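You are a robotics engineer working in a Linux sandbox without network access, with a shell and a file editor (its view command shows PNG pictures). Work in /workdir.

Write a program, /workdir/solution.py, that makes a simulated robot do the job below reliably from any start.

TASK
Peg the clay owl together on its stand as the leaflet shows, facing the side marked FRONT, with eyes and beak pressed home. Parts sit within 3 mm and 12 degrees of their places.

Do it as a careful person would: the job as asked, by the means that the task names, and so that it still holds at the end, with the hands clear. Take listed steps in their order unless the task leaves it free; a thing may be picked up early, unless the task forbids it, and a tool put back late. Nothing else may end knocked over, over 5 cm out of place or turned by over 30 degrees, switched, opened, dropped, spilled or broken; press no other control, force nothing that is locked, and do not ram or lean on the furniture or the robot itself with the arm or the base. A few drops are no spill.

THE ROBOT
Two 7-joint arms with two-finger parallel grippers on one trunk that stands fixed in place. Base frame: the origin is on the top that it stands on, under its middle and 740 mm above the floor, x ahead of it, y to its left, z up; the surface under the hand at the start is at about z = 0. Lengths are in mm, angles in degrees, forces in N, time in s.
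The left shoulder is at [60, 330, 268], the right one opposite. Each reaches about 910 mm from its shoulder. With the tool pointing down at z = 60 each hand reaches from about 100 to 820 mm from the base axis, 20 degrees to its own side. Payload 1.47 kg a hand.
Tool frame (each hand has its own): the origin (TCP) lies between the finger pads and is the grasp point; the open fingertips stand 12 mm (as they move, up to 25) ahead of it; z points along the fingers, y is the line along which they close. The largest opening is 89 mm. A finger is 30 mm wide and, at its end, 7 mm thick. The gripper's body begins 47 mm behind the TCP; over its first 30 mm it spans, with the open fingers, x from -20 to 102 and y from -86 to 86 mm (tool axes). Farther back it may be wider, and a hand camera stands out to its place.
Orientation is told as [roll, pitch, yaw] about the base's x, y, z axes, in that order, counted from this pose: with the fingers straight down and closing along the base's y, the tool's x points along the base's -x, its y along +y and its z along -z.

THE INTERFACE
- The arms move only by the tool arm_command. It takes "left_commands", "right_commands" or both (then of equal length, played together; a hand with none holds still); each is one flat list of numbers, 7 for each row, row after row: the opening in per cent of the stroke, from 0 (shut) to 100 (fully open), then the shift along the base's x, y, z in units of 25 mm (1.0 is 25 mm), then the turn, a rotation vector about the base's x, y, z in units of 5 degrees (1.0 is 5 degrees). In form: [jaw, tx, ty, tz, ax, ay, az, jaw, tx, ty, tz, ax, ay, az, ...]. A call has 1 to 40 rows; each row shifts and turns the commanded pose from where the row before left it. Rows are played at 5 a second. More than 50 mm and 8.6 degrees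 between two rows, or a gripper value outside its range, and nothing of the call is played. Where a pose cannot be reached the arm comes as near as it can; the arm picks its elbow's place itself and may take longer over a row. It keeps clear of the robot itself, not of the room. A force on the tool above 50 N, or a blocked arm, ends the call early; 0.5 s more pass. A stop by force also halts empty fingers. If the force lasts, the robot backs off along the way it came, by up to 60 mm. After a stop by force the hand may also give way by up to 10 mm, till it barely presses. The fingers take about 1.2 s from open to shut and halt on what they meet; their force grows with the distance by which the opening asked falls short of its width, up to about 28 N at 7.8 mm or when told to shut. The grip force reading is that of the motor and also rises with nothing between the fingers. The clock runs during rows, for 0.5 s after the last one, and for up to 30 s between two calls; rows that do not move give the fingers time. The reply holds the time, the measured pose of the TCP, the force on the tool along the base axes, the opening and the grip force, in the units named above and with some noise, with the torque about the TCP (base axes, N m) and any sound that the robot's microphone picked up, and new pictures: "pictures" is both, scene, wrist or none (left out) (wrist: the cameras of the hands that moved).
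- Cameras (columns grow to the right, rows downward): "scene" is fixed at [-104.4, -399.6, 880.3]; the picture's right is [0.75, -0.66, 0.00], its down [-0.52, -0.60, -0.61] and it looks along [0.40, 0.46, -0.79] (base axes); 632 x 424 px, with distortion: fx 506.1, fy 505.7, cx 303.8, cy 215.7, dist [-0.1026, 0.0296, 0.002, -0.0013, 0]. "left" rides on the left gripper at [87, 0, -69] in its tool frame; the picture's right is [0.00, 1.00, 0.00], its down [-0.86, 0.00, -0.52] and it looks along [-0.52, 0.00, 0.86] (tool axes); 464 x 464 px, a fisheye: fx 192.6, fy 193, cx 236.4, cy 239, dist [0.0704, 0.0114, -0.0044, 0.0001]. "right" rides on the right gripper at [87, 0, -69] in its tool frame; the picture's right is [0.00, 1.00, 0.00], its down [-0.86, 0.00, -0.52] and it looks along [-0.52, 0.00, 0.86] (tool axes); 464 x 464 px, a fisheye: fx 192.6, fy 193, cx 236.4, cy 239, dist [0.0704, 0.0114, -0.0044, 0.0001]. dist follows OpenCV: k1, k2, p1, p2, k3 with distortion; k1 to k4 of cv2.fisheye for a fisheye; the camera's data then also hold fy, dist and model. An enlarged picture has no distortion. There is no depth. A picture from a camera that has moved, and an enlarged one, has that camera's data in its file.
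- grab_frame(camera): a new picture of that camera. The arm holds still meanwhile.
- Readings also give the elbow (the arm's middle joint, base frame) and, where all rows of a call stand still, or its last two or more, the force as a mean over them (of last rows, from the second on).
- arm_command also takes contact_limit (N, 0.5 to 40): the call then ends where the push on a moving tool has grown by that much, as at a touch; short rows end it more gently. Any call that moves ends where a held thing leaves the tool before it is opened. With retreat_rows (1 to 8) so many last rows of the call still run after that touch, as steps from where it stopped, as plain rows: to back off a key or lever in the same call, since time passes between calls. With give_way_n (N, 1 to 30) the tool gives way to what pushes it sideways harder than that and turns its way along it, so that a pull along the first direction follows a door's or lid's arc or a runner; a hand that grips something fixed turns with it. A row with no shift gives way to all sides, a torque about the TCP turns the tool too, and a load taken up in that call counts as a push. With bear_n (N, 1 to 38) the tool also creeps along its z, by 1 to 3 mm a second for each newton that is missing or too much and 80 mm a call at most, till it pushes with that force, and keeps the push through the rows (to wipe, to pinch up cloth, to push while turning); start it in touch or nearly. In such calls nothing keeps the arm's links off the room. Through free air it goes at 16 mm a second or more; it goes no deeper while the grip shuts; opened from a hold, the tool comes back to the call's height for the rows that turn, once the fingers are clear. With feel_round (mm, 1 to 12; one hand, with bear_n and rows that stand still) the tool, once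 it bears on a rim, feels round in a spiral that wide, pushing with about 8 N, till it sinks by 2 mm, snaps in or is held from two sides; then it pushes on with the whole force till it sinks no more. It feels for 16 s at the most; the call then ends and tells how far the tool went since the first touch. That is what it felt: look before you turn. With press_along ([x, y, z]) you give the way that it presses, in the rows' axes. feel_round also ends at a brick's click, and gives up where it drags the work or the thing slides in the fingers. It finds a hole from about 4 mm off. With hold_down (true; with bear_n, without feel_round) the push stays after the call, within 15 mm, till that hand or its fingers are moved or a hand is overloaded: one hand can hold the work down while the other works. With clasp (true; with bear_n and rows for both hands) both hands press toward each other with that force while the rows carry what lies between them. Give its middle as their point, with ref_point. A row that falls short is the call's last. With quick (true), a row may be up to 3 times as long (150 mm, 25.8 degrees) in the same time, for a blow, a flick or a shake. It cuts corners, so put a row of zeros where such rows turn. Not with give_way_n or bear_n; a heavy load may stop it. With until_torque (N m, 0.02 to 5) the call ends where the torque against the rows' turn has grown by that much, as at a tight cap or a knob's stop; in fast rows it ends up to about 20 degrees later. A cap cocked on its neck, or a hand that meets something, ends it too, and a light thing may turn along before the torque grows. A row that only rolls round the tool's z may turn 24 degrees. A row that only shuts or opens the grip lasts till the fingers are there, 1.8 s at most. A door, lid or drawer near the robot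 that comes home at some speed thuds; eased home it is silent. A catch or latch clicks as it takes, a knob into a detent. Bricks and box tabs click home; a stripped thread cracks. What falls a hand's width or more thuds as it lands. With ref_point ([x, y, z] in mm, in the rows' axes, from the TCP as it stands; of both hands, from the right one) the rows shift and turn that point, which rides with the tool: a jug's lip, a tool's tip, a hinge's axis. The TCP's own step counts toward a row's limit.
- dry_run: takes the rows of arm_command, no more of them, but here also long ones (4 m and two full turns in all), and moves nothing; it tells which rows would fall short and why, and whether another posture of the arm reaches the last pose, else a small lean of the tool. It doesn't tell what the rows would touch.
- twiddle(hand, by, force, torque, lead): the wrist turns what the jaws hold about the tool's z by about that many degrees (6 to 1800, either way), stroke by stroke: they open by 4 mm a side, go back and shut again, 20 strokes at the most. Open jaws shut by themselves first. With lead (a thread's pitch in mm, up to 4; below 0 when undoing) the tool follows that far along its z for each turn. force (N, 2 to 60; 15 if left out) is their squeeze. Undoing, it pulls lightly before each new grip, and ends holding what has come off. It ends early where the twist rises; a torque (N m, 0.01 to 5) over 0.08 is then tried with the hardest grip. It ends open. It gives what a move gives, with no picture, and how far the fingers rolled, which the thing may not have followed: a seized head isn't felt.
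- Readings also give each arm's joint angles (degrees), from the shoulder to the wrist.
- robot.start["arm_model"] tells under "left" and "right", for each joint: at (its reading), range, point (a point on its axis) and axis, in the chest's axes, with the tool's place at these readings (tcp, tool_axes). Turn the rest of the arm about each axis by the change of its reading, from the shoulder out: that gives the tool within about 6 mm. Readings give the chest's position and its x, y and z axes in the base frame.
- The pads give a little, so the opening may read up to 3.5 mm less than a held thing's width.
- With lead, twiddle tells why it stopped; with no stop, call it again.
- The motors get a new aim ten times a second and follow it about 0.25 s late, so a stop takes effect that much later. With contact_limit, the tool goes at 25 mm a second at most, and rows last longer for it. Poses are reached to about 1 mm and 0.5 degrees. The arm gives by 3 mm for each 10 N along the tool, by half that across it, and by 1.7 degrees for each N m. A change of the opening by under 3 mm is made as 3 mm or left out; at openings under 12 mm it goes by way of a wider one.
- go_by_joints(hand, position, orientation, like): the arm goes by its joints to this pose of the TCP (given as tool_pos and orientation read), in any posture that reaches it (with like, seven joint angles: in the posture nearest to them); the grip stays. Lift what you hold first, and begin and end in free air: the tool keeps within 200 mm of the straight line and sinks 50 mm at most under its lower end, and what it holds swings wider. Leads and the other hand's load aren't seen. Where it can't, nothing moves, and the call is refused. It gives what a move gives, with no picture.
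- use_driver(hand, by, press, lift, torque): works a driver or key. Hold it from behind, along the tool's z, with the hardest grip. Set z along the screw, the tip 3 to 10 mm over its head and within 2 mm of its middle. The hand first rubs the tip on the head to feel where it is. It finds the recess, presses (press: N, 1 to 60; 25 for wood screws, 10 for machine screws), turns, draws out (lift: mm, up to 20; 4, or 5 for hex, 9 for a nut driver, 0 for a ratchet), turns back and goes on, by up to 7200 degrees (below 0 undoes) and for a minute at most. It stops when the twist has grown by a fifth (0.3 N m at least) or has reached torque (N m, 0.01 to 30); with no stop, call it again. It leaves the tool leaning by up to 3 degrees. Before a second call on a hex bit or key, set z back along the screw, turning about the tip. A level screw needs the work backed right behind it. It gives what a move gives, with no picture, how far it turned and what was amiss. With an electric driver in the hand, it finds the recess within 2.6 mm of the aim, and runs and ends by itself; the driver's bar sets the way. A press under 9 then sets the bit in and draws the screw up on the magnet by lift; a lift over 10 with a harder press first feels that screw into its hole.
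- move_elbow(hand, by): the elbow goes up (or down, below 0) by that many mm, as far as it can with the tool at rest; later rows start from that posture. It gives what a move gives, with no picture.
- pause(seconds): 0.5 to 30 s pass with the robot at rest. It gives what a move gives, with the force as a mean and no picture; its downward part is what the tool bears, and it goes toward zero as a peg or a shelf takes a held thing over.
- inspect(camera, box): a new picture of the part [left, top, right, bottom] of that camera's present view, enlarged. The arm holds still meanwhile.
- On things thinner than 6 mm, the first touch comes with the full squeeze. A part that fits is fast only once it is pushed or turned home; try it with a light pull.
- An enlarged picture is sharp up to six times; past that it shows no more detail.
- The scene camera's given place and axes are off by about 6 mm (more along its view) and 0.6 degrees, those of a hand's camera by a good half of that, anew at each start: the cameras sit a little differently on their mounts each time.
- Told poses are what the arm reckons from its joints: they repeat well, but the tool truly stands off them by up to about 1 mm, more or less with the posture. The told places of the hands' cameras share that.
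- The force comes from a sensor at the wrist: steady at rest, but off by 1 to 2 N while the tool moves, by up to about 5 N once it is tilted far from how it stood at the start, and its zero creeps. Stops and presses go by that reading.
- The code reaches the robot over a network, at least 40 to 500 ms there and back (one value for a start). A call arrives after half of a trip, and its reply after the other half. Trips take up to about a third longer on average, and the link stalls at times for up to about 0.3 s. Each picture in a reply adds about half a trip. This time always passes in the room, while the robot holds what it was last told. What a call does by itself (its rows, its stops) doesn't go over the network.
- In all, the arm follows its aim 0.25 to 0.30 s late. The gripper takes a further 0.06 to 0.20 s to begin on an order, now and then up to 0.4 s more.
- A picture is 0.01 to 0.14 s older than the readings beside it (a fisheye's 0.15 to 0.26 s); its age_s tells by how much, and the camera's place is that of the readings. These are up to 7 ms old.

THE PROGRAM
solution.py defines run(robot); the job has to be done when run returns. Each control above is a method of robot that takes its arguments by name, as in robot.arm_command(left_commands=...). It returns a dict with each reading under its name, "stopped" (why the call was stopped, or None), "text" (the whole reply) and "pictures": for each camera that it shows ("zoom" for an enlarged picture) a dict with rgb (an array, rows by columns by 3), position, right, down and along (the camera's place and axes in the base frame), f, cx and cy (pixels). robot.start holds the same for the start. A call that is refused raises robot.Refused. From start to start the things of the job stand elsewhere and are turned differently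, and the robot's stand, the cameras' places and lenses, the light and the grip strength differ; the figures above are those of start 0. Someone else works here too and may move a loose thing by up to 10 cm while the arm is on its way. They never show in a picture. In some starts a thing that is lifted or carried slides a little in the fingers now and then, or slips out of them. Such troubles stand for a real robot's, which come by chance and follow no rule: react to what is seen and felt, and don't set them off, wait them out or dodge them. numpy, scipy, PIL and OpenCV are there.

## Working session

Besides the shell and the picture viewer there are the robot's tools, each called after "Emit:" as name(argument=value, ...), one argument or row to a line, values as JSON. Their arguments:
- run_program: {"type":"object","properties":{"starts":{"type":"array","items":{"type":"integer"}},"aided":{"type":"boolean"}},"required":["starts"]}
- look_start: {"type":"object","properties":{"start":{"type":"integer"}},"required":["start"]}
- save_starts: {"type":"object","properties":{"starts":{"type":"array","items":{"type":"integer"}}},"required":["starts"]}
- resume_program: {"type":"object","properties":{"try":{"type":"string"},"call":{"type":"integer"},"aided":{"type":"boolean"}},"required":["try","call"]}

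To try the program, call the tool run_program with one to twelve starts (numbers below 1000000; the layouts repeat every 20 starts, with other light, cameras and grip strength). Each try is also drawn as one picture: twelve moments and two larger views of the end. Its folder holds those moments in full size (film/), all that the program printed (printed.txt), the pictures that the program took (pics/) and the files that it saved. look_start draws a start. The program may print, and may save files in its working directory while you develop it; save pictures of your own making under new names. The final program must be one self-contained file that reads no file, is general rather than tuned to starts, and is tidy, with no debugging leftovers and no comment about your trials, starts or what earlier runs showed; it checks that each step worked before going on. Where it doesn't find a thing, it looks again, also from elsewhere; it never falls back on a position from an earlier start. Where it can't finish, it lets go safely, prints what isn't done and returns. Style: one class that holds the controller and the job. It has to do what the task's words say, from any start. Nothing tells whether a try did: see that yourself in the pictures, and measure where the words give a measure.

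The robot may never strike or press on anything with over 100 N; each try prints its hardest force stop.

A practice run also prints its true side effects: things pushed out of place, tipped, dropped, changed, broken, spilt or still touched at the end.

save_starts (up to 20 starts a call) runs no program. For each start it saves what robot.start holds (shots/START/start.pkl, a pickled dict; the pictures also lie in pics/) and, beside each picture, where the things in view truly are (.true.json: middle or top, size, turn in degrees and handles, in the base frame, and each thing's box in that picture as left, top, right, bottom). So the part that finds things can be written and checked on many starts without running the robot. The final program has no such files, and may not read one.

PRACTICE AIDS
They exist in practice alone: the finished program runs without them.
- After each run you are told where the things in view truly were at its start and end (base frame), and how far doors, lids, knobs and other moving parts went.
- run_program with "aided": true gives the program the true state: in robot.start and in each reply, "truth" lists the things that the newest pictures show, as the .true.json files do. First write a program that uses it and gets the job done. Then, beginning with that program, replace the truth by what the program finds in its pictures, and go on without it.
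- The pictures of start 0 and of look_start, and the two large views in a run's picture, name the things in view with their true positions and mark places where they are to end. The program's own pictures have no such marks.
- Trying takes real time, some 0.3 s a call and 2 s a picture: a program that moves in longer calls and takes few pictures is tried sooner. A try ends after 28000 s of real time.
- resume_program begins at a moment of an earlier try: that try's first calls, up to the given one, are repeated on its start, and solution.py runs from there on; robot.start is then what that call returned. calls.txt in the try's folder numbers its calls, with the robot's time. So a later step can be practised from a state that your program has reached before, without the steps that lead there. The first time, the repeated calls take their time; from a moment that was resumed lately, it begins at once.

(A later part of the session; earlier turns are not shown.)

```bash
cd /workdir && ls && ls runs && wc -l src/*.py && cat lg.sh && cat ed.py && cat build.py && cat devtail.py 2>/dev/null
```

```text
build.py
col.py
coll.py
dev.py
devtail.py
dv.py
ed.py
exp.py
fit1.pkl
k0.py
k1.py
lg.sh
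mk.py
mont.py
mounts.pkl
off.py
old
ortho.py
pics
runs
shots
sim.py
solution.py
src
start0
t1.py
t10.py
t11.py
t12.py
t13.py
t14.py
t15.py
t16.py
t17.py
t18.py
t2.py
t3.py
t4.py
t5.py
t6.py
t7.py
t8.py
t9.py
v
wingT.pkl
002_start0
003_start0
004_start0
005_start1
006_start1
007_start1
008_start1
009_start1
010_start1
011_start1
012_start1
013_start1
014_start0
014_start10
014_start11
014_start2
014_start3
014_start5
   149 src/a_geometry.py
   198 src/b_arm.py
   136 src/c_solids.py
    85 src/d_shapes.py
   224 src/e_vision.py
   220 src/f_finding.py
   159 src/g_grasps.py
   495 src/h_builder.py
   516 src/i_handling.py
  2182 total
#!/bin/bash
# lg.sh RUN from_call to_call
awk -v a=$2 -v b=$3 '{c=substr($2,2)+0; if (c>=a&&c<=b) print}' /workdir/runs/$1_*/log.txt | sed -E 's/([0-9]\.[0-9]{2})[0-9]+/\1/g; s/ +/ /g; s/the force on the tool changed by as much as was asked.*/LIMIT/' | cut -c1-${4:-170}
import glob
def sub(a,b,f=None):
    fs=[x for x in ([f] if f else sorted(glob.glob('/workdir/src/*.py'))) if a in open(x).read()]
    if len(fs)!=1 or open(fs[0]).read().count(a)!=1: print('!!! EDIT FAILED',fs,a[:80]); return
    s=open(fs[0]).read(); open(fs[0],'w').write(s.replace(a,b))
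def span(a,b,new):
    "replace from a up to (not incl.) b"
    fs=[x for x in sorted(glob.glob('/workdir/src/*.py')) if a in open(x).read()]
    if len(fs)!=1 or (b and b not in open(fs[0]).read()): print('!!! SPAN FAILED',fs,a[:80]); open('/tmp/failed_span.txt','a').write(new); return
    s=open(fs[0]).read(); i=s.index(a); open(fs[0],'w').write(s[:i]+new+(s[s.index(b,i):] if b else ''))
"build.py [final | resume STATE.pkl]"
import glob,sys,re
s=''.join(open(f).read() for f in sorted(glob.glob('/workdir/src/[a-z]_*.py')))
if sys.argv[1:2]==['final']:
    out=[]
    for l in s.split('\n'):
        if '#DEV:' in l: out.append(re.match(' *',l)[0]+l.split('#DEV:')[1])
        elif '#DEV' not in l: out.append(l)
    s='\n'.join(out)
else:
    s+=open('/workdir/devtail.py').read()+'RESUME = %r\n'%(open(sys.argv[2],'rb').read() if sys.argv[1:2]==['resume'] else None)
open('/workdir/solution.py','w').write(s);compile(s,'s','exec');print(len(s.split('\n')),'lines')


# ---- dev
import time, pickle, traceback, builtins, os
np.set_printoptions(precision=2, suppress=True, linewidth=250, legacy='1.25')
_t0 = time.time(); _f = None; _n = [0]; _B = [None]; _calls = [0]
def LOG(*a):
    global _f
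    if _f is None: _f = open('log.txt', 'w')
    builtins.print('%4d c%d' % (time.time() - _t0, _calls[0]), *a, file=_f, flush=True)
def SHOW(name, views, things):
    if not views: return
    os.makedirs('dbg', exist_ok=True); ims = []
    for v in views:
        im = np.clip(v.rgb * 1.1, 0, 255).astype(np.uint8)
        for t in things:
            P, N, C = outline(t.shape, t.T, v, v.robot + as_solids(o for o in things if o is not t))
            for u, c in zip(project(v, apply(t.T, P)), C):
                cv2.circle(im, tuple(np.round(u).astype(int)), 1, (255, 0, 0) if c == 'dark' else (0, 255, 255), -1)
        ims.append(cv2.resize(im, (464, 464)))
    _n[0] += 1; f = 'dbg/%03d_c%d_%s' % (_n[0], _calls[0], name.replace(' ', ''))
    cv2.imwrite(f + '.jpg', np.hstack(ims)[..., ::-1])
    pickle.dump(dict(views=[dict(rgb=cv2.imencode('.png', np.clip(v.rgb * .7, 0, 255).round().astype(np.uint8))[1], T=v.T, lens=v.lens, hand=v.hand, slack=v.slack, reply=v.reply) for v in views],
                     things=[(t.kind, t.T) for t in things], known=[(t.kind, t.T) for t in _B[0].things]), open(f + '.pkl', 'wb'))
class Spy:
    def __init__(s, robot): s.r = robot; s.start = robot.start; s.Refused = robot.Refused; s.t = {}; s.go = []
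    def __getattr__(s, name):
        def call(**k):
            t = time.time()
            r = getattr(s.r, name)(**k); _calls[0] += 1
            a = s.t.setdefault(name, [0, 0]); a[0] += 1; a[1] = round(a[1] + time.time() - t, 1)
            for key in r:
                if 'sound' in key or 'heard' in key: LOG('SOUND', key, repr(r[key]))
            return r
        return call
_view_of = OwlBuilder.view_of
def _v(self, c, p):
    v = _view_of(self, c, p); v.reply = {k: x for k, x in self.reply.items() if k not in ('pictures', 'truth', 'text')}; return v
OwlBuilder.view_of = _v
def _state(b):
    return dict(things=[(t.kind, t.T, None if t.step is None else [s is t.step for s in STEPS].index(True), t.agreement) for t in b.things],
                reply={k: x for k, x in b.reply.items() if k not in ('pictures', 'truth')},
                **{k: getattr(b, k) for k in ('jaws', 'walls', 'wall_solids', 'edges', 'gains', 'lenses', 'told_mounts', 'mounts')})
def _restore(b, st):
    for k, v in st.items(): setattr(b, k, v)
    b.things = []
    for kind, T, step, ag in st['things']:
        t = new_thing(kind, T); t.step = None if step is None else STEPS[step]; t.agreement = ag; t.snapped = True; b.things.append(t)
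_do_step = OwlBuilder.do_step
def _d(self, step):
    k = [s is step for s in STEPS].index(True)
    if self.is_home(step): return True
    LOG('==== STEP', k, step.kind, 'clock', self.reply['clock']); pickle.dump(_state(self), open('state%d.pkl' % k, 'wb'))
    return _do_step(self, step)
OwlBuilder.do_step = _d
def run(robot):
    spy = Spy(robot)
    try:
        if RESUME:
            st = pickle.loads(RESUME); now = robot.start
            pic = dict(rgb=np.tile(np.uint8([70, 100, 80]), (9, 9, 1)), position=[0, 0, 0], right=X, down=Y, along=Z, f=1, cx=0, cy=0)
            spy.start = dict(st['reply'], pictures={h: pic for h in HANDS})
            b = _B[0] = OwlBuilder(spy); _restore(b, st); b.get_bearings = lambda: True; b.settle()
        else: b = _B[0] = OwlBuilder(spy)
        b.build()
    except Exception:
        LOG(traceback.format_exc()); print(traceback.format_exc()[-600:])
    LOG('END', spy.t, 'clock', _B[0].reply['clock']); pickle.dump(_state(_B[0]), open('state_end.pkl', 'wb'))
```

```bash
cd /workdir && cat src/a_geometry.py src/b_arm.py src/c_solids.py
```

```text
"""Pegs the clay owl together on its stand.  Lengths are in mm, angles in degrees, forces in N."""
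from functools import lru_cache
from itertools import product
from types import SimpleNamespace as Record

import cv2
import numpy as np
from scipy.spatial import ConvexHull, cKDTree
from scipy.spatial.transform import Rotation

X, Y, Z = np.eye(3)
HANDS = ("left", "right")
OTHER = {"left": "right", "right": "left"}


# ---------------------------------------------------------------- poses and cameras

def norm(v):
    return np.linalg.norm(v, axis=-1)


def unit(v):
    v = np.asarray(v, float)
    return v / (norm(v)[..., None] + 1e-12)


def turn(vector):
    """Rotation matrix of a rotation vector in degrees."""
    return cv2.Rodrigues(np.radians(np.asarray(vector, float)))[0]


def turn_vector(R):
    return Rotation.from_matrix(R).as_rotvec(degrees=True)


def angle_of(R):
    return np.degrees(np.arccos(np.clip((np.trace(R[:3, :3]) - 1) / 2, -1, 1)))


def angle_between(a, b):
    return np.degrees(np.arccos(np.clip((unit(a) * unit(b)).sum(-1), -1, 1)))


def turn_onto(a, b):
    """The least rotation that takes direction a to direction b."""
    axis = np.cross(a, b)
    if norm(axis) < 1e-9:
        axis = np.cross(a, X if abs(unit(a)[0]) < 0.9 else Y)
    return turn(unit(axis) * angle_between(a, b))


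def pose(place=(0, 0, 0), R=None):
    T = np.eye(4)
    T[:3, 3] = place
    if R is not None:
        T[:3, :3] = R
    return T


def spin(vector):
    return pose(R=turn(vector))


def inverse(T):
    return pose(-T[:3, :3].T @ T[:3, 3], T[:3, :3].T)


def apply(T, points):
    return np.asarray(points) @ T[:3, :3].T + T[:3, 3]


def shifted(T, by):
    return pose(T[:3, 3] + by, T[:3, :3])


def between(A, B, share):
    """The pose that lies the given share of the straight way from A to B."""
    R = turn(share * turn_vector(B[:3, :3] @ A[:3, :3].T)) @ A[:3, :3]
    return pose(A[:3, 3] + share * (B[:3, 3] - A[:3, 3]), R)


def apart(A, B):
    """Distance and angle between two poses."""
    return norm(A[:3, 3] - B[:3, 3]), angle_of(A[:3, :3].T @ B[:3, :3])


TOOL_DOWN = np.diag([-1.0, 1.0, -1.0])


def tool_pose(reply, hand):
    R = Rotation.from_euler("xyz", reply[hand + "_orientation"], degrees=True).as_matrix()
    return pose(reply[hand + "_tool_pos"], R @ TOOL_DOWN)


def orientation_of(T):
    return Rotation.from_matrix(T[:3, :3] @ TOOL_DOWN).as_euler("xyz", degrees=True)


def camera_pose(picture):
    axes = np.array([picture["right"], picture["down"], picture["along"]]).T
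    return pose(picture["position"], Rotation.from_matrix(axes).as_matrix())


def lens_of(picture):
    K = np.array([[picture["f"], 0, picture["cx"]],
                  [0, picture.get("fy", picture["f"]), picture["cy"]], [0, 0, 1]], float)
    return Record(K=K, model=picture.get("model"), dist=np.array(picture.get("dist", ()), float))


def to_pixels(lens, points):
    """Pixels of points that are given in the camera's own axes."""
    x, y, z = np.moveaxis(points, -1, 0)
    k = lens.dist
    if lens.model == "fisheye":
        r = np.hypot(x, y) + 1e-9
        t = np.minimum(np.arctan2(r, z), 1.6)
        t2 = t * t
        s = t * (1 + t2 * (k[0] + t2 * (k[1] + t2 * (k[2] + t2 * k[3])))) / r
        a, b = x * s, y * s
    else:
        z = np.maximum(z, 1.0)
        a, b = x / z, y / z
        if lens.model == "radial":
            r2 = np.minimum(a * a + b * b, 4.0)
            s = 1 + r2 * (k[0] + r2 * (k[1] + r2 * k[4]))
            a, b = (a * s + 2 * k[2] * a * b + k[3] * (r2 + 2 * a * a),
                    b * s + k[2] * (r2 + 2 * b * b) + 2 * k[3] * a * b)
    return np.stack([lens.K[0, 0] * a + lens.K[0, 2], lens.K[1, 1] * b + lens.K[1, 2]], -1)


def project(view, points):
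    return to_pixels(view.lens, apply(inverse(view.T), points))


def rays(view, pixels):
    """Directions in the base frame along which the given pixels look."""
    pixels = np.asarray(pixels, float).reshape(-1, 1, 2)
    lens = view.lens
    if lens.model == "fisheye":
        flat = cv2.fisheye.undistortPoints(pixels, lens.K, lens.dist)
    else:
        flat = cv2.undistortPoints(pixels, lens.K, lens.dist if lens.model else None)
    return unit(np.c_[flat[:, 0], np.ones(len(flat))]) @ view.T[:3, :3].T


def at_height(view, pixels, z):
    """The points at height z that the given pixels show."""
    d = rays(view, pixels)
    return view.T[:3, 3] + d * ((z - view.T[2, 3]) / np.minimum(d[:, 2:], -1e-3))


# ---------------------------------------------------------------- the arms

# The right arm with all joints at zero, from its shoulder; the left arm is its mirror image.
SIDE = {"left": -1.0, "right": 1.0}
JOINT_POINTS = np.array([[0, 0, 0], [0, 0, 0], [0, 0, 293], [52.5, 0, 293], [-25, 0, 635.5],
                         [-25, 0, 635.5], [-101, 0, 732.5], [-101, 0, 882.4]])
JOINT_LOW = np.array([-175, -116, -175, -3, -175, -95, -175.0])
JOINT_HIGH = np.array([175, 118, 175, 179, 175, 178, 175.0])
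TOOL_AT_ZERO = np.diag([-1.0, -1.0, 1.0])
LINK_SHAPES = {  # link: (radius, centre line)
    0: (48, [(0, 0, -250), (0, 0, -100)]),
    1: (47, [(0, 0, -60), (0, -8, 5), (0, 45, 0)]),
    2: (46, [(0, 85, -3), (0, 85, 100), (0, 0, 115), (0, 0, 170)]),
    3: (44, [(0, 0, 215), (0, 0, 265), (52.5, 5, 293), (52.5, -40, 293)]),
    4: (42, [(52.5, -78, 293), (-22, -80, 385), (-25, 3, 390), (-25, 0, 440)]),
    5: (38, [(-25, 0, 480), (-25, 0, 510), (-25, -68, 565), (-25, -70, 638)]),
    6: (41, [(-25, -30, 635), (-25, 10, 633), (-101, 0, 628), (-101, 0, 720)]),
}
SELF_GAPS = [(8, (0, 2), 42), (8, (3, 5), 30), (6, (0, 2), 30), (5, (0, 2), 22)]  # closer, the arm swerves of itself
MEETING_GAPS = [(8, 6, 30), (6, 8, 30), (6, 6, 42)]  # between the arms, up to these links, while the hands meet


def beads(line, spacing):
    """Points along a line of straight pieces."""
    line = np.array(line, float)
    out = [line[:1]]
    for a, b in zip(line, line[1:]):
        out.append(np.linspace(a, b, int(np.ceil(norm(b - a) / spacing)) + 1)[1:])
    return np.concatenate(out)


ARM_BALLS = np.array([[link, *(p - JOINT_POINTS[max(link - 1, 0)]), radius]
                      for link, (radius, line) in LINK_SHAPES.items() for p in beads(line, 48)])
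BALL_LINK = ARM_BALLS[:, 0].astype(int)


def shoulder(hand):
    return np.array([60, -330 * SIDE[hand], 268])


def axis_turns(axis, angles):
    """Rotation matrices about y (axis 1) or z (axis 2), for an array of angles in radians."""
    c, s = np.cos(angles), np.sin(angles)
    i, j = (2, 0) if axis == 1 else (0, 1)
    R = np.zeros(np.shape(angles) + (3, 3))
    R[..., axis, axis] = 1
    R[..., i, i] = R[..., j, j] = c
    R[..., i, j], R[..., j, i] = -s, s
    return R


def link_frames(hand, joints):
    """Rotations and origins of the base, the seven links and the tool, for N postures."""
    q = np.radians(np.atleast_2d(joints))
    R = np.zeros((len(q), 9, 3, 3))
    p = np.zeros((len(q), 9, 3))
    R[:, 0], p[:, :2] = np.eye(3), shoulder(hand)
    for i in range(7):
        R[:, i + 1] = R[:, i] @ (axis_turns(1, q[:, i]) if i % 2 else axis_turns(2, SIDE[hand] * q[:, i]))
        p[:, i + 2] = p[:, i + 1] + R[:, i + 1] @ (JOINT_POINTS[i + 1] - JOINT_POINTS[i])
    R[:, 8] = R[:, 7] @ TOOL_AT_ZERO
    return R, p


def tool_of(hand, joints):
    """The tool's pose for each of an array of postures."""
    R, p = link_frames(hand, np.reshape(joints, (-1, 7)))
    T = np.tile(np.eye(4), (len(R), 1, 1))
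    T[:, :3, :3], T[:, :3, 3] = R[:, 8], p[:, 8]
    return T.reshape(np.shape(joints)[:-1] + (4, 4))


def postures(hand, poses, step=12.0, spare=12.0, sag=60.0):
    """Joint angles that put the tool at any of some poses, and at which; in closed form for each angle of joint 7."""
    poses = np.reshape(poses, (-1, 4, 4))
    which, branch, q7 = (a.ravel() for a in np.meshgrid(np.arange(len(poses)), [1.0, -1.0],
                                                        np.radians(np.arange(-162.0, 163, step))))
    R7 = poses[which, :3, :3] @ TOOL_AT_ZERO
    R6 = R7 @ axis_turns(2, -q7)
    wrist = poses[which, :3, 3] - R7 @ (JOINT_POINTS[7] - JOINT_POINTS[6]) - R6 @ (JOINT_POINTS[6] - JOINT_POINTS[5])
    s = np.einsum("nij,ni->nj", R6, shoulder(hand) - wrist)
    upper, fore = JOINT_POINTS[3], JOINT_POINTS[4] - JOINT_POINTS[3]
    with np.errstate(invalid="ignore", divide="ignore"):
        bend = np.arccos((norm(s) ** 2 - upper @ upper - fore @ fore) / (2 * norm(upper) * norm(fore)))
        q4 = bend + np.arctan2(upper[0], upper[2]) - np.arctan2(fore[0], fore[2])
        t = -(axis_turns(1, -q4) @ upper + fore)
        q6 = branch * np.arccos(t[:, 2] / np.hypot(s[:, 0], s[:, 2])) - np.arctan2(s[:, 0], s[:, 2])
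        u = np.einsum("nij,nj->ni", axis_turns(1, q6), s)
        q5 = np.arctan2(t[:, 1], t[:, 0]) - np.arctan2(u[:, 1], u[:, 0])
        R3 = R6 @ axis_turns(1, -q6) @ axis_turns(2, -q5) @ axis_turns(1, -q4)
        q2 = np.arccos(np.clip(R3[:, 2, 2], -1, 1))
        q1 = np.arctan2(R3[:, 1, 2], R3[:, 0, 2])
        q3 = np.arctan2(R3[:, 2, 1], -R3[:, 2, 0])
    q = np.r_[np.c_[q1, q2, q3, q4, q5, q6, q7], np.c_[q1 + np.pi, -q2, q3 + np.pi, q4, q5, q6, q7]]
    real = np.isfinite(q).all(1)
    q, which = np.degrees(q[real]), np.tile(which, 2)[real]
    q[:, ::2] *= SIDE[hand]
    middle = (JOINT_LOW + JOINT_HIGH) / 2
    q = (q - middle + 180) % 360 - 180 + middle
    within = joint_room(q) > spare
    within[within] = elbow_sag(hand, q[within]) < sag
    return q[within], which[within]


def joint_room(joints):
    return np.minimum(joints - JOINT_LOW, JOINT_HIGH - joints).min(-1)


def jacobians(hand, R, p):
    axes = np.stack([R[:, i + 1, :, 1] if i % 2 else SIDE[hand] * R[:, i + 1, :, 2] for i in range(7)], 1)
    return np.concatenate([np.cross(axes, p[:, 8:] - p[:, 1:8]) / 300, axes], -1).transpose(0, 2, 1)


def agility(hand, joints):
    """How far postures are from a singular one."""
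    J = jacobians(hand, *link_frames(hand, joints))
    return np.sqrt(np.abs(np.linalg.eigvalsh(J @ J.transpose(0, 2, 1))[:, 0]))


def elbow_sag(hand, joints):
    """By what angle the elbow has swung from its highest place, about the line from shoulder to wrist."""
    elbow, wrist = np.moveaxis(link_frames(hand, joints)[1][:, 4:6] - shoulder(hand), 1, 0)
    return angle_between(np.cross(wrist, elbow), np.cross(wrist, Z))


def follow(hand, joints, way):
    """The postures that N given ones pass through as the tool follows a list of close poses."""
    q = np.array(np.atleast_2d(joints), float)
    out = []
    for T in way:
        for _ in range(2):
            R, p = link_frames(hand, q)
            J = jacobians(hand, R, p)
            D = T[..., :3, :3] @ R[:, 8].transpose(0, 2, 1)
            D = (D - D.transpose(0, 2, 1)) / 2
            miss = np.c_[(T[..., :3, 3] - p[:, 8]) / 300, D[:, 2, 1], D[:, 0, 2], D[:, 1, 0]]
            Jt = J.transpose(0, 2, 1)
            q = q + np.degrees((Jt @ np.linalg.solve(J @ Jt + 1e-5 * np.eye(6), miss[..., None]))[..., 0])
        out.append(q)
    return np.array(out)


def straight(A, B, step=15.0, angle=5.0):
    """Close poses on the straight way from A to B, without A."""
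    distance, turned = apart(A, B)
    count = int(max(1, np.ceil(distance / step), np.ceil(turned / angle)))
    return [between(A, B, (i + 1) / count) for i in range(count)]


def sweep(hand, start, end):
    """The tool's way, in steps that fit a row, as all joints turn evenly from one posture to another."""
    way = tool_of(hand, np.linspace(start, end, 21))
    steps = np.array([apart(A, B) for A, B in zip(way, way[1:])]) / (42, 7.5)
    return tool_of(hand, np.linspace(start, end, int(20 * steps.max()) + 3))[1:]


def knuckle(opening):
    """Where a finger's outer hinge lies (y, z in the tool's axes) at this opening."""
    y = opening / 2 + 26.0
    return y, np.sqrt(55.0 ** 2 - (y - 35.0) ** 2) - 90.8


def hand_balls(opening):
    """A rough hull of the gripper and its camera, as balls in the tool's axes."""
    y, z = knuckle(opening)
    half = [(0, 14, -125, 42), (0, 20, -95, 38), (0, 25, -68, 30), (0, y - 4, z, 22),
            (0, y - 18, z + 24, 20), (7, y - 22, z + 51, 12), (-7, y - 22, z + 51, 12)]
    camera = [(50, 0, -112, 20), (70, 0, -95, 20), (92, 0, -78, 26)]
    return np.array(half + [(a, -b, c, r) for a, b, c, r in half] + camera, float)


def arm_balls(hand, joints, on_tool):
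    """Centres (N, balls, 3), radii and links of the balls that cover an arm and what rides on its tool."""
    R, p = link_frames(hand, joints)
    links = np.r_[BALL_LINK, np.full(len(on_tool), 8)]
    local = np.r_[ARM_BALLS[:, 1:4] * [1, SIDE[hand], 1], on_tool[:, :3]]
    return p[:, links] + np.einsum("nbij,bj->nbi", R[:, links], local), np.r_[ARM_BALLS[:, 4], on_tool[:, 3]], links


def box(T, low, high):
    """An obstacle that spans low to high in the axes T."""
    low, high = np.array(low, float), np.array(high, float)
    T, half = T @ pose((low + high) / 2), np.abs(high - low) / 2
    return Record(into=inverse(T), half=half, top=T[2, 3] + np.abs(T[2, :3]) @ half)


def box_distance(block, points):
    d = np.abs(apply(block.into, points)) - block.half
    return norm(np.maximum(d, 0)) + np.minimum(d.max(-1), 0)


def ball_gap(centres, radii, others, other_radii):
    """The least gap between two sets of balls, for each of N postures."""
    square = ((centres ** 2).sum(-1)[..., None] + (others ** 2).sum(-1)[..., None, :]
              - 2 * centres @ np.swapaxes(others, -1, -2))
    return (np.sqrt(np.maximum(square, 0)) - radii[:, None] - other_radii).min((-1, -2))


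# ---------------------------------------------------------------- shapes

def all_round(count):
    """Directions spread evenly over the sphere."""
    i = np.arange(count) + 0.5
    z, a = 1 - 2 * i / count, np.pi * (1 + 5 ** 0.5) * i
    return np.c_[np.sqrt(1 - z * z) * np.cos(a), np.sqrt(1 - z * z) * np.sin(a), z]


def lump(centre, radii, powers=(2, 2), turned=(0, 0, 0), floor=None, count=900):
    """Points on a superellipsoid, cut flat below z = floor."""
    d = all_round(count)
    a = np.abs(d)
    size = ((a[:, 0] ** powers[0] + a[:, 1] ** powers[0]) ** (powers[1] / powers[0]) + a[:, 2] ** powers[1])
    points = (d / size[:, None] ** (1 / powers[1]) * radii) @ turn(turned).T + centre
    return points if floor is None else cut(points, -Z, -floor)


def cut(points, normal, offset):
    """The corners of the points' hull, less what lies beyond a plane."""
    faces = ConvexHull(points).simplices
    edges = np.sort(np.r_[faces[:, :2], faces[:, 1:], faces[:, ::2]], 1)
    over = points @ normal - offset
    i, j = np.unique(edges[over[edges[:, 0]] * over[edges[:, 1]] < 0], axis=0).T
    return np.r_[points[over <= 0], points[i] + (points[j] - points[i]) * (over[i] / (over[i] - over[j]))[:, None]]


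def oblong(length, width, z=0.0):
    return np.array([[a * length / 2, b * width / 2, z] for a, b in ((1, 1), (-1, 1), (-1, -1), (1, -1))])


def ring(radius, z=0.0, count=32):
    a = np.arange(count) * 2 * np.pi / count
    return np.c_[radius * np.cos(a), radius * np.sin(a), np.full(count, z)]


def stack(section, *sizes):
    return np.concatenate([section(*size) for size in sizes])


def corners(low, high):
    return np.array(list(product(*zip(low, high))), float)


def piece(points, colour):
    """A convex piece of one colour, with planes that bound it."""
    if len(points) <= 32:
        planes = np.unique(ConvexHull(points).equations.round(4), axis=0)
    else:
        normals = np.r_[all_round(110), np.eye(3), -np.eye(3), ring(1, 0, 16)]
        planes = np.c_[normals, -(points @ normals.T).max(0)]
    middle = (points.min(0) + points.max(0)) / 2
    return Record(points=points, colour=colour, planes=planes, middle=middle, half=np.ptp(points, axis=0) / 2,
                  reach=norm(points - middle).max())


def mark(T, rim):
    """A dark opening or spot, lying in the x-y plane of T."""
    return Record(points=apply(T, rim), colour="dark", normal=T[:3, 2], middle=T[:3, 3])


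def piece_distance(part, points):
    return (points @ part.planes[:, :3].T + part.planes[:, 3]).max(-1)


def ray_span(part, eye, points, grown=0.0):
    """Where the rays from the eye enter a piece, as a share of the way to each point (inf: they miss it)."""
    start = part.planes[:, :3] @ eye + part.planes[:, 3] - grown
    rate = (points - eye) @ part.planes[:, :3].T + 1e-12
    cross = -start / rate
    enter = np.where(rate < 0, cross, 0).max(1)
    return np.where(enter < np.where(rate > 0, cross, np.inf).min(1), enter, np.inf)


ARM_PIECE = [piece(48 * all_round(20), "white")]


@lru_cache(None)
def hand_pieces(opening):
    """The gripper and its cameras in the tool's axes; the first two pieces are the pads."""
    y, z = knuckle(opening)
    swing = pose((0, 35, -90.8), turn(X * (40.15 - np.degrees(np.arctan2(y - 35, z + 90.8)))))

    def slab(width, outline):
        return np.array([[x, *p] for x in (-width / 2, width / 2) for p in outline], float)

    pad = np.array([[s * x, b, c] for s in (-1, 1) for b in (-26, -19.5) for x, c in ((15.2, 22), (15.2, 58.5), (13, 60.8))])
    finger = [pad + (0, y, z),
              slab(15, [(-20, 22), (-14, 22), (-20, 53), (-14, 53)]) + (0, y, z),
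              slab(19, [(-21, 22), (-13, 22), (6, 2), (3, -6), (-5, -4), (-21, 12)]) + (0, y, z),
              slab(29, [(14, -77), (26, -80), (y - 22, z + 19), (y - 8, z + 13), (y - 13, z + 23)]),
              apply(swing, slab(13, [(0, 0), (10, -8), (52, 14), (51, 24), (40, 47), (30, 44)]))]
    body = np.r_[ring(40, -150, 12), stack(oblong, (62, 50, -105), (44, 96, -105), (42, 102, -60), (32, 90, -47.5))]
    lens = pose((87, 0, -69), turn(Y * -31))
    strut = slab(13, [(28, -122), (28, -107), (85, -73), (85, -88)])[:, [1, 0, 2]]
    return ([piece(p * [1, side, 1], "black") for p in finger for side in (1, -1)]
            + [piece(body, "white"), piece(corners((-55, -16, -116), (-29, 16, -79)), "black"),
               piece(apply(lens, corners((-13, -13, -25), (13, 13, 2))), "camera"), piece(strut, "camera")])


def robot_solids(reply, hands=HANDS):
    """Arms and hands as they stand, to tell what they hide."""
    out = []
    for hand in hands:
        centres, _, _ = arm_balls(hand, reply[hand + "_joint angles"], np.zeros((0, 4)))
        out += [(pose(centre), ARM_PIECE) for centre in centres[0]]
        out.append((tool_pose(reply, hand), hand_pieces(round(reply[hand + "_width"]))))
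    return out


def surface(points, spacing):
    """Points about so far apart all over the hull of the given ones."""
    out = [points]
    for a, b, c in points[ConvexHull(points).simplices]:
        n = int(max(norm(b - a), norm(c - a)) / spacing) + 1
        if n > 1:
            i, j = np.triu_indices(n + 1)
            out.append(a + np.outer(i / n, b - a) + np.outer(1 - j / n, c - a))
    out = np.concatenate(out)
    return out[np.unique((out / spacing).round(), axis=0, return_index=True)[1]]


def solid(pieces, marks=(), twins=1, grips=(), rests=(0,)):
    """A thing's shape; twins is how often it looks the same in a turn about its z (0: always)."""
    points = np.concatenate([p.points for p in pieces])
    middle = (points.min(0) + points.max(0)) / 2
    main = pieces[0]
    clay = np.concatenate([p.points for p in pieces if p.colour == main.colour])
    return Record(pieces=pieces, marks=list(marks), twins=twins, grips=grips, rests=rests,
                  area=ConvexHull(clay).area / 3.3,
                  core=0.3 * main.middle + 0.7 * main.points[(main.points @ all_round(20).T).argmax(0)],
                  middle=middle, reach=norm(points - middle).max(), colour=main.colour,
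                  hull=points[np.unique((points @ all_round(600).T).argmax(0))], silhouettes=None,
                  skin=np.concatenate([surface(p.points, 1.5) for p in pieces]) if grips else None)
```

```bash
cd /workdir && cat src/d_shapes.py src/g_grasps.py
```

```text
def level(x, y, z, yaw=0.0):
    return pose((x, y, z), turn(Z * yaw))


def both_sides(points, colour):
    return [piece(points, colour), piece(points * [-1, 1, 1], colour)]


# A pegged part has its origin at the root of its peg, which points along -z and is widest along x.
# Body, head and stand have theirs at the foot of their axis, and their front toward -x.
FOOT_SEATS = [level(-35, 16 * s, 36.6, -90 - 20 * s) for s in (1, -1)]
TAIL_SEAT = level(34, 0, 36.6, 90)
WING_SEATS = [level(0, 14.5, 56, 180), level(0, -14.5, 56)]
EYE_SEATS = [pose((-19, 11.8 * s, 24.5), turn(-90 * Y)) for s in (1, -1)]
BEAK_SEAT = pose((-19, 0, 9.5), turn(-90 * Y))
TUFT_SEATS = [level(0, 13.5 * s, 40, 90) for s in (1, -1)]
SLOT, BORE = oblong(8.4, 3.4), oblong(8.6, 8.6)
PEG = piece(stack(oblong, (8, 3, 2), (8, 3, -9.85), (5, 1, -12)), "wood")
PIN = piece(stack(ring, (2, 2), (2, -9.15), (0.8, -12)), "wood")
BREAST_DOTS = np.array([(-25.6, y, z) for z, row in ((18.3, [0]), (26.1, [-5.2, 5.2]), (34.5, [-10.5, 0, 10.5]),
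                                                     (43, [-5.1, 5.1])) for y in row])

# grips: (middle, closing axis, dislike).  rests: turns about x in which a part lies on the table.
BY_PEG = ((0, 0, -6.7), X, 0)
SHAPES = {
    "foot": solid([piece(lump((0, 0.9, 3.9), (8.95, 11.1, 9.1), (2.64, 2.5), floor=0), "orange"),
                   piece(lump((0, -9.2, 2.9), (3.6, 7.65, 4.8), floor=0, count=300), "orange"),
                   *both_sides(lump((5.9, -9.3, 2.9), (3.6, 7.65, 4.8), turned=Z * 17.5, floor=0, count=300), "orange"),
                   PEG],
                  grips=[((0, 0, 5), X, 0), BY_PEG], rests=[39, 155, 168]),
    "tail": solid([piece(lump((0, 0, 13.15), (6.8, 5.9, 18.6), (2, 2.22), floor=0), "brown"),
                   *both_sides(lump((7.57, 0, 13.1), (6.8, 5.9, 18.6), (2, 2.22), Y * 16.75, 0), "brown"), PEG],
                  twins=2, grips=[((0, 0, 22), X, 0), ((0, 0, 14), Y, 0), BY_PEG], rests=[92]),
    "wing": solid([piece(cut(lump((0, -16.55, -14.9), (17.5, 6.8, 22.6), (2.2, 2.2)), Y, -13.1), "brown"),
                   piece(lump((0, -7.6, 3), (11.5, 12.4, 6.05), (2.6, 2.8), floor=0), "brown"),
                   piece(cut(lump((0, -16.55, -32.4), (5.3, 4.1, 14.5), count=300), Y, -13.1), "brown"),
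                   *both_sides(cut(lump((8.3, -16.55, -28.5), (5.3, 4.1, 14.5), turned=Y * 1.5, count=300), Y, -13.1),
                               "brown"), PEG],
                  grips=[((0, -7.6, 3), X, 0), ((0, -16.55, -15), X, 0), ((0, -18, -22), Y, 3), ((0, -8, 4.5), Z, 6)],
                  rests=[-65.5, 90]),
    "tuft": solid([piece(lump((0, 0, 1.9), (7.8, 6.2, 19.1), (1.8, 1.8), floor=0), "brown"), PEG],
                  twins=2, grips=[((0, 0, 7.5), X, 0), ((0, 0, 7.5), Y, 0), BY_PEG], rests=[95]),
    "beak": solid([piece(stack(ring, (6.8, 0), (6.45, 8.7), (0.85, 18.8)), "orange"), PIN],
                  twins=0, grips=[((0, 0, 8.3), X, 0), BY_PEG], rests=[92, 63, 119, 0]),
    "eye": solid([piece(stack(ring, (10.5, 0), (10.55, 8.1), (7.9, 10.2)), "grey"), PIN],
                 [mark(level(0, 0, 10.1), ring(4.8))],
                 twins=0, grips=[((0, 0, 6), X, 0), BY_PEG], rests=[53, 180, 90, 0]),
    "body": solid([piece(cut(lump((0, 0, 28), (25.05, 27.05, 34), (2.7, 2.7), floor=0, count=1500), Z, 55.9), "grey"),
                   piece(stack(ring, (9.5, 50), (9.5, 65.5)), "grey")],
                  [mark(level(0, 0, 65.5), BORE), mark(spin(X * 180), BORE)] + [mark(seat, SLOT) for seat in WING_SEATS],
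                  grips=[((0, 0, 29), X, 1), ((0, 0, 29), Y, 0)], rests=[0, 90, -90]),
    "head": solid([piece(cut(cut(lump((0, 0, 20.5), (24, 28, 23.4), (3, 3), floor=0, count=1500), Z, 39.95), -X, 19),
                         "grey")],
                  [mark(spin(X * 180), BORE)] + [mark(seat, SLOT) for seat in TUFT_SEATS]
                  + [mark(seat, ring(2.3)) for seat in EYE_SEATS + [BEAK_SEAT]],
                  grips=[((0, 0, 20.5), Y, 0), ((2.5, 0, 20.5), X, 0)], rests=[0, 90, -90, 180]),
    "stand": solid([piece(stack(oblong, (150, 150, 0), (150, 150, 17.8), (146.5, 146.5, 20)), "grey"),
                    piece(stack(oblong, (8.05, 8.05, 25), (8.05, 8.05, 116.2), (2.95, 2.95, 121.2)), "grey"),
                    piece(cut(lump((0, 0, 28), (62, 62, 10), (2.5, 3)), Z, 36.6), None),
                    piece(corners((-12, -97, 0), (12, 97, 3.5)), None),
                    piece(corners((-5, -92, 0), (5, 92, 7.5)), None)],
                   [mark(seat, SLOT) for seat in FOOT_SEATS + [TAIL_SEAT]]),
    "low block": solid([piece(corners((-47.5, -100, 0), (47.5, 100, 22)), "wood")], twins=2),
    "tall block": solid([piece(corners((-37.5, -50, 0), (37.5, 50, 4)), "wood"),
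                         piece(corners((-4.7, -50, 0), (19.3, 50, 54)), "wood")],
                        [mark(level(2.8, y, 54, 90), SLOT) for y in (-28, 28)]),
    "leaflet": solid([piece(apply(pose((0, 0, 2), turn(Y * 28)), corners((0, -210, 0), (4, 210, 298))), "grey"),
                      piece(np.r_[corners((6, -210, 0), (193, 210, 3)), corners((140, -208, 255), (143, 208, 257))], None)]),
}
TRUNK = solid([piece(stack(ring, (51, 0), (51, 60)), None), piece(corners((-38, -36, 60), (38, 36, 90)), None),
               piece(corners((-115, -29, 86), (75, 29, 114)), None),
               piece(np.r_[ring(18, 110, 12) + (-6, 0, 0), ring(18, 900, 12) + (-200, 0, 0)], None)]
              + [piece(stack(ring, (radius, 0), (radius, top)) + (60, y, 0), None)
                 for y in (-330, 330) for radius, top in ((66, 22), (50, 200))])
TRUNK_BOXES = [box(np.eye(4), (-115, -45, 0), (62, 45, 114)), box(np.eye(4), (0, -29, 86), (75, 29, 114)),
               box(pose((-6, 0, 110), turn(-Y * 13.8)), (-20, -20, 0), (20, 20, 900))]

# The leaflet's order.  Each part slides so far along its seat's z onto the thing that carries it.
STEPS = [Record(kind=kind, carrier=carrier, seat=seat, slide=slide, tight=kind in ("eye", "beak"))
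         for kind, carrier, seats, slide in (
    ("foot", "stand", FOOT_SEATS, 12), ("tail", "stand", [TAIL_SEAT], 12), ("body", "stand", [level(0, 0, 36.6)], 84.6),
    ("wing", "body", WING_SEATS, 12), ("head", "stand", [level(0, 0, 102.1)], 19.1), ("eye", "head", EYE_SEATS, 12),
    ("beak", "head", [BEAK_SEAT], 12), ("tuft", "head", TUFT_SEATS, 12)) for seat in seats]


# ---------------------------------------------------------------- grasps

STROKE = 88.8
LEAST_GAP = 0.7
FLIGHT_FLOOR = 62.0
PASSING_COST, LAYING_COST = 6.0, 30.0
MID_AIR = pose(500 * Z)
UPRIGHT = np.zeros(7)
JOINT_EFFORT = np.array([1.3, 1.3, 1, 1, 0.8, 0.8, 0.6])
CAMERA_TURNS = np.array([spin(Z * roll) @ spin(-X * nod) for roll in range(0, 360, 45) for nod in (0, 28)])
PAD_PLACES = np.array(list(product((0, -5, 5, -8.5, 8.5, -10.5, 10.5, -12, 12, -13.2, 13.2), (3, 4, 5, 6.5, 8.5, 12, 18))))


def fingertip(opening):
    return knuckle(opening)[1] + 60.8


@lru_cache(None)
def hand_points(shut, opened, fine):
    """Points on the hand as it opens from one width to another, each with the room that it is to keep."""
    out = []
    for i, part in enumerate(hand_pieces(shut)[:2] + hand_pieces(opened)):
        points = surface(part.points, 2.5 if i < 4 else 6.0) if fine else part.points
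        out.append(np.c_[points, 4 * ramp(points[:, 2], 5, -40)])
    return np.concatenate(out)


def gaps(points, poses, solids):
    """For each of some poses, the least room that points keep from the table and the solids, up to 4 mm."""
    poses = np.reshape(poses, (-1, 4, 4))
    world = points[:, :3] @ poses[:, :3, :3].transpose(0, 2, 1) + poses[:, None, :3, 3]
    gap, alive = np.minimum((world[..., 2] - points[:, 3]).min(1), 4), np.zeros(2 * len(poses))
    for T, part in ((T, part) for T, pieces in solids for part in pieces):
        if (gap > 0).sum() < 0.7 * len(alive):
            alive = np.flatnonzero(gap > 0)
            if not len(alive):
                break
            cloud = np.ascontiguousarray(world[alive].reshape(-1, 3).T)
            low, high = cloud.min(1), cloud.max(1)
        centre, half = apply(T, part.middle), np.abs(T[:3, :3]) @ part.half + 8
        if (centre + half > low).all() and (centre - half < high).all():
            near = np.flatnonzero(np.abs(cloud[2] - centre[2]) < half[2])
            near = near[(np.abs(cloud[0, near] - centre[0]) < half[0]) & (np.abs(cloud[1, near] - centre[1]) < half[1])]
            if len(near):
                room = piece_distance(part, (cloud[:, near].T - T[:3, 3]) @ T[:3, :3]) - points[near % len(points), 3]
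                np.minimum.at(gap, alive[near // len(points)], room)
    return gap


def gap_cost(gap):
    return np.where(gap < LEAST_GAP, np.inf, 1.3 * np.maximum(2.5 - gap, 0) ** 2)


def new_grasp(tool, width, cost=0.0):
    """A hold on a part: the tool's pose in the part's axes, and the width between the pads."""
    return Record(tool=tool, width=round(width), cost=cost, bound=cost, key=tool.tobytes())


def grasps(shape, T):
    """Ways to hold a part that lies at T, the best first."""
    up, out = T[2, :3], []
    for middle, axis, dislike in shape.grips:
        slope = 90 - angle_between(axis, up)
        for slant in (0,) if not 4 < abs(slope) < 50 else (0, slope / 2, np.clip(slope, -30, 30)):
            closing = turn(unit(np.cross(up, axis)) * slant) @ axis
            skin = shape.skin - middle
            across = np.abs(skin @ closing)
            half = across[norm(np.cross(skin, axis)) < 3].max()
            skin, across = skin[across > half - 0.5], across[across > half - 0.5]
            for sign, lean in product((1, -1) if shape.twins or abs(up[2]) < 0.98 else (1,), range(0, 360, 10)):
                R = turn_onto(Y, closing) @ turn(Y * lean) @ np.diag([sign, sign, 1])
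                tilt = angle_between(R[:, 2], -up)
                if tilt > 92:
                    continue
                x, z = (skin @ R[:, ::2]).T[:, None] + (PAD_PLACES * [1, -1]).T[..., None]
                widths = 2 * (across * ((np.abs(x) < 15.7) & (z < 0.5) & (z > -40))).max(1)
                for (aside, depth), width in zip(PAD_PLACES, widths):
                    if 0 < width < 2 * half + 2.8:
                        edge = np.array([15.2 - abs(aside), depth]) / (1 if half < 20 else 2)
                        cost = (dislike + 0.15 * abs(slant) + (tilt / 45) ** 2 + (R[:, 0] @ up < -0.3)
                                + (0.3 * np.maximum(7 - edge, 0) ** 2).sum() + 0.02 * (abs(aside) + depth))
                        tool = pose(middle - R @ (aside, 0, fingertip(width) - depth), R)
                        out.append(new_grasp(tool, width, cost))
    for width in {g.width for g in out}:
        same = [g for g in out if g.width == width]
        for g, cost in zip(same, gap_cost(gaps(hand_points(width, width + 5, False), [T @ g.tool for g in same], []))):
            g.bound = g.cost + cost
    return sorted((g for g in out if g.bound < np.inf), key=lambda g: g.bound)


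def twins_of(shape, T):
    count = shape.twins or 24
    return np.array([T @ spin(Z * 360 * k / count) for k in range(count)])


def presses(shape):
    """Ways to set the shut fingers just over a part's top, with their tips or an edge."""
    tip, top = fingertip(0), shape.hull[shape.hull[:, 2].argmax()] * (0, shape.twins == 1, 1) + 2.5 * Z
    touches = {180: (0, 0, tip), 90: (15.2, 0, tip - 7), -90: (-15.2, 0, tip - 7)}
    turns = product(range(0, 360, 30) if shape.twins else (0,), touches)
    return [new_grasp(pose(top) @ spin(Z * roll) @ spin(Y * lean) @ inverse(pose(touches[lean])), 0) for roll, lean in turns]


def new_site(shape, poses, solids, costs=0.0, outs=32 * Z, partner=None):
    """A place of a part: the poses that it may have there, what stands round it, and each pose's cost and first shift out."""
    return Record(shape=shape, poses=np.array(poses), solids=solids, costs=np.broadcast_to(costs, len(poses)),
                  outs=np.broadcast_to(outs, (len(poses), 3)), partner=partner, rough={}, checked={})


def passing_site(shape, partner):
    """A part in mid-air, while the other hand has a grasp on it."""
    return new_site(shape, twins_of(shape, MID_AIR), [(MID_AIR @ partner.tool, hand_pieces(partner.width))], partner=partner)


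def parting(shape, grasp, partner):
    """The way, in a part's axes, on which a hand comes to it and leaves while the other hand is at it; or None."""
    ours, theirs = (np.c_[apply(g.tool, hand_balls(g.width)[:, :3]), hand_balls(g.width)[:, 3]] for g in (grasp, partner))
    rear = hand_balls(0)[:, 2] < -60
    for out in -grasp.tool[:3, 2], unit(partner.tool[:3, 2] - grasp.tool[:3, 2]), partner.tool[:3, 2]:
        lengths = np.array([0, 3, 7, 12, 20, 32, 50, 75, 100, 120, 140, 170, 200])
        centres = ours[:, :3] + lengths[:, None, None] * out
        clear = ball_gap(centres, ours[:, 3], theirs[:, :3], theirs[:, 3]) > 52 + shape.reach
        if not clear[-1] or min(ball_gap(centres[:, rear], ours[rear, 3], theirs[:, :3], theirs[:, 3]).min(),
                                ball_gap(centres, ours[:, 3], theirs[rear, :3], theirs[rear, 3]).min()) < 5:
            continue
        gap = 4
        for a, b, way in ((grasp, partner, out), (partner, grasp, -out)):
            passage = [shifted(MID_AIR @ a.tool, way * length) for length in lengths[:7]]
            if gap > LEAST_GAP:
                gap = min(gap, gaps(hand_points(a.width, a.width + 10, True), passage, passing_site(shape, b).solids).min() - 1,
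                          gaps(hand_points(a.width + 10, a.width + 10, True), passage, [(MID_AIR, shape.pieces)]).min())
        if gap > LEAST_GAP:
            return Record(cost=float(gap_cost(gap)), opening=grasp.width + 10,
                          way=np.array([shifted(grasp.tool, out * length) for length in (0, 32, lengths[clear.argmax()])]))
    return None


def rough_costs(site, options):
    """What each of some grasps costs at each pose of a site, going by the room round the corners of the hand."""
    fresh = [g for g in options if g.key not in site.rough]
    for width in {g.width for g in fresh}:
        same = [g for g in fresh if g.width == width]
        gap = gaps(hand_points(width, width + 5, False), [site.poses @ g.tool for g in same], site.solids)
        site.rough.update(zip((g.key for g in same), site.costs + gap_cost(gap).reshape(len(same), -1)))
    return [site.rough[g.key] for g in options]


def laid(shape, place, yaw, tilt, above=0.0):
    """The pose of a part that lies over a place on the table."""
    T = level(*place, 0, yaw) @ spin(X * tilt) @ pose(-shape.middle)
    return shifted(T, Z * (above - lowest(shape, T)))


def misfit(shape, T, seat):
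    """Where a part sits in its seat's axes, and by what angle it is turned from it."""
    off = inverse(seat) @ nearest_twin(shape, T, seat)
    return off[:3, 3], angle_of(off)
```

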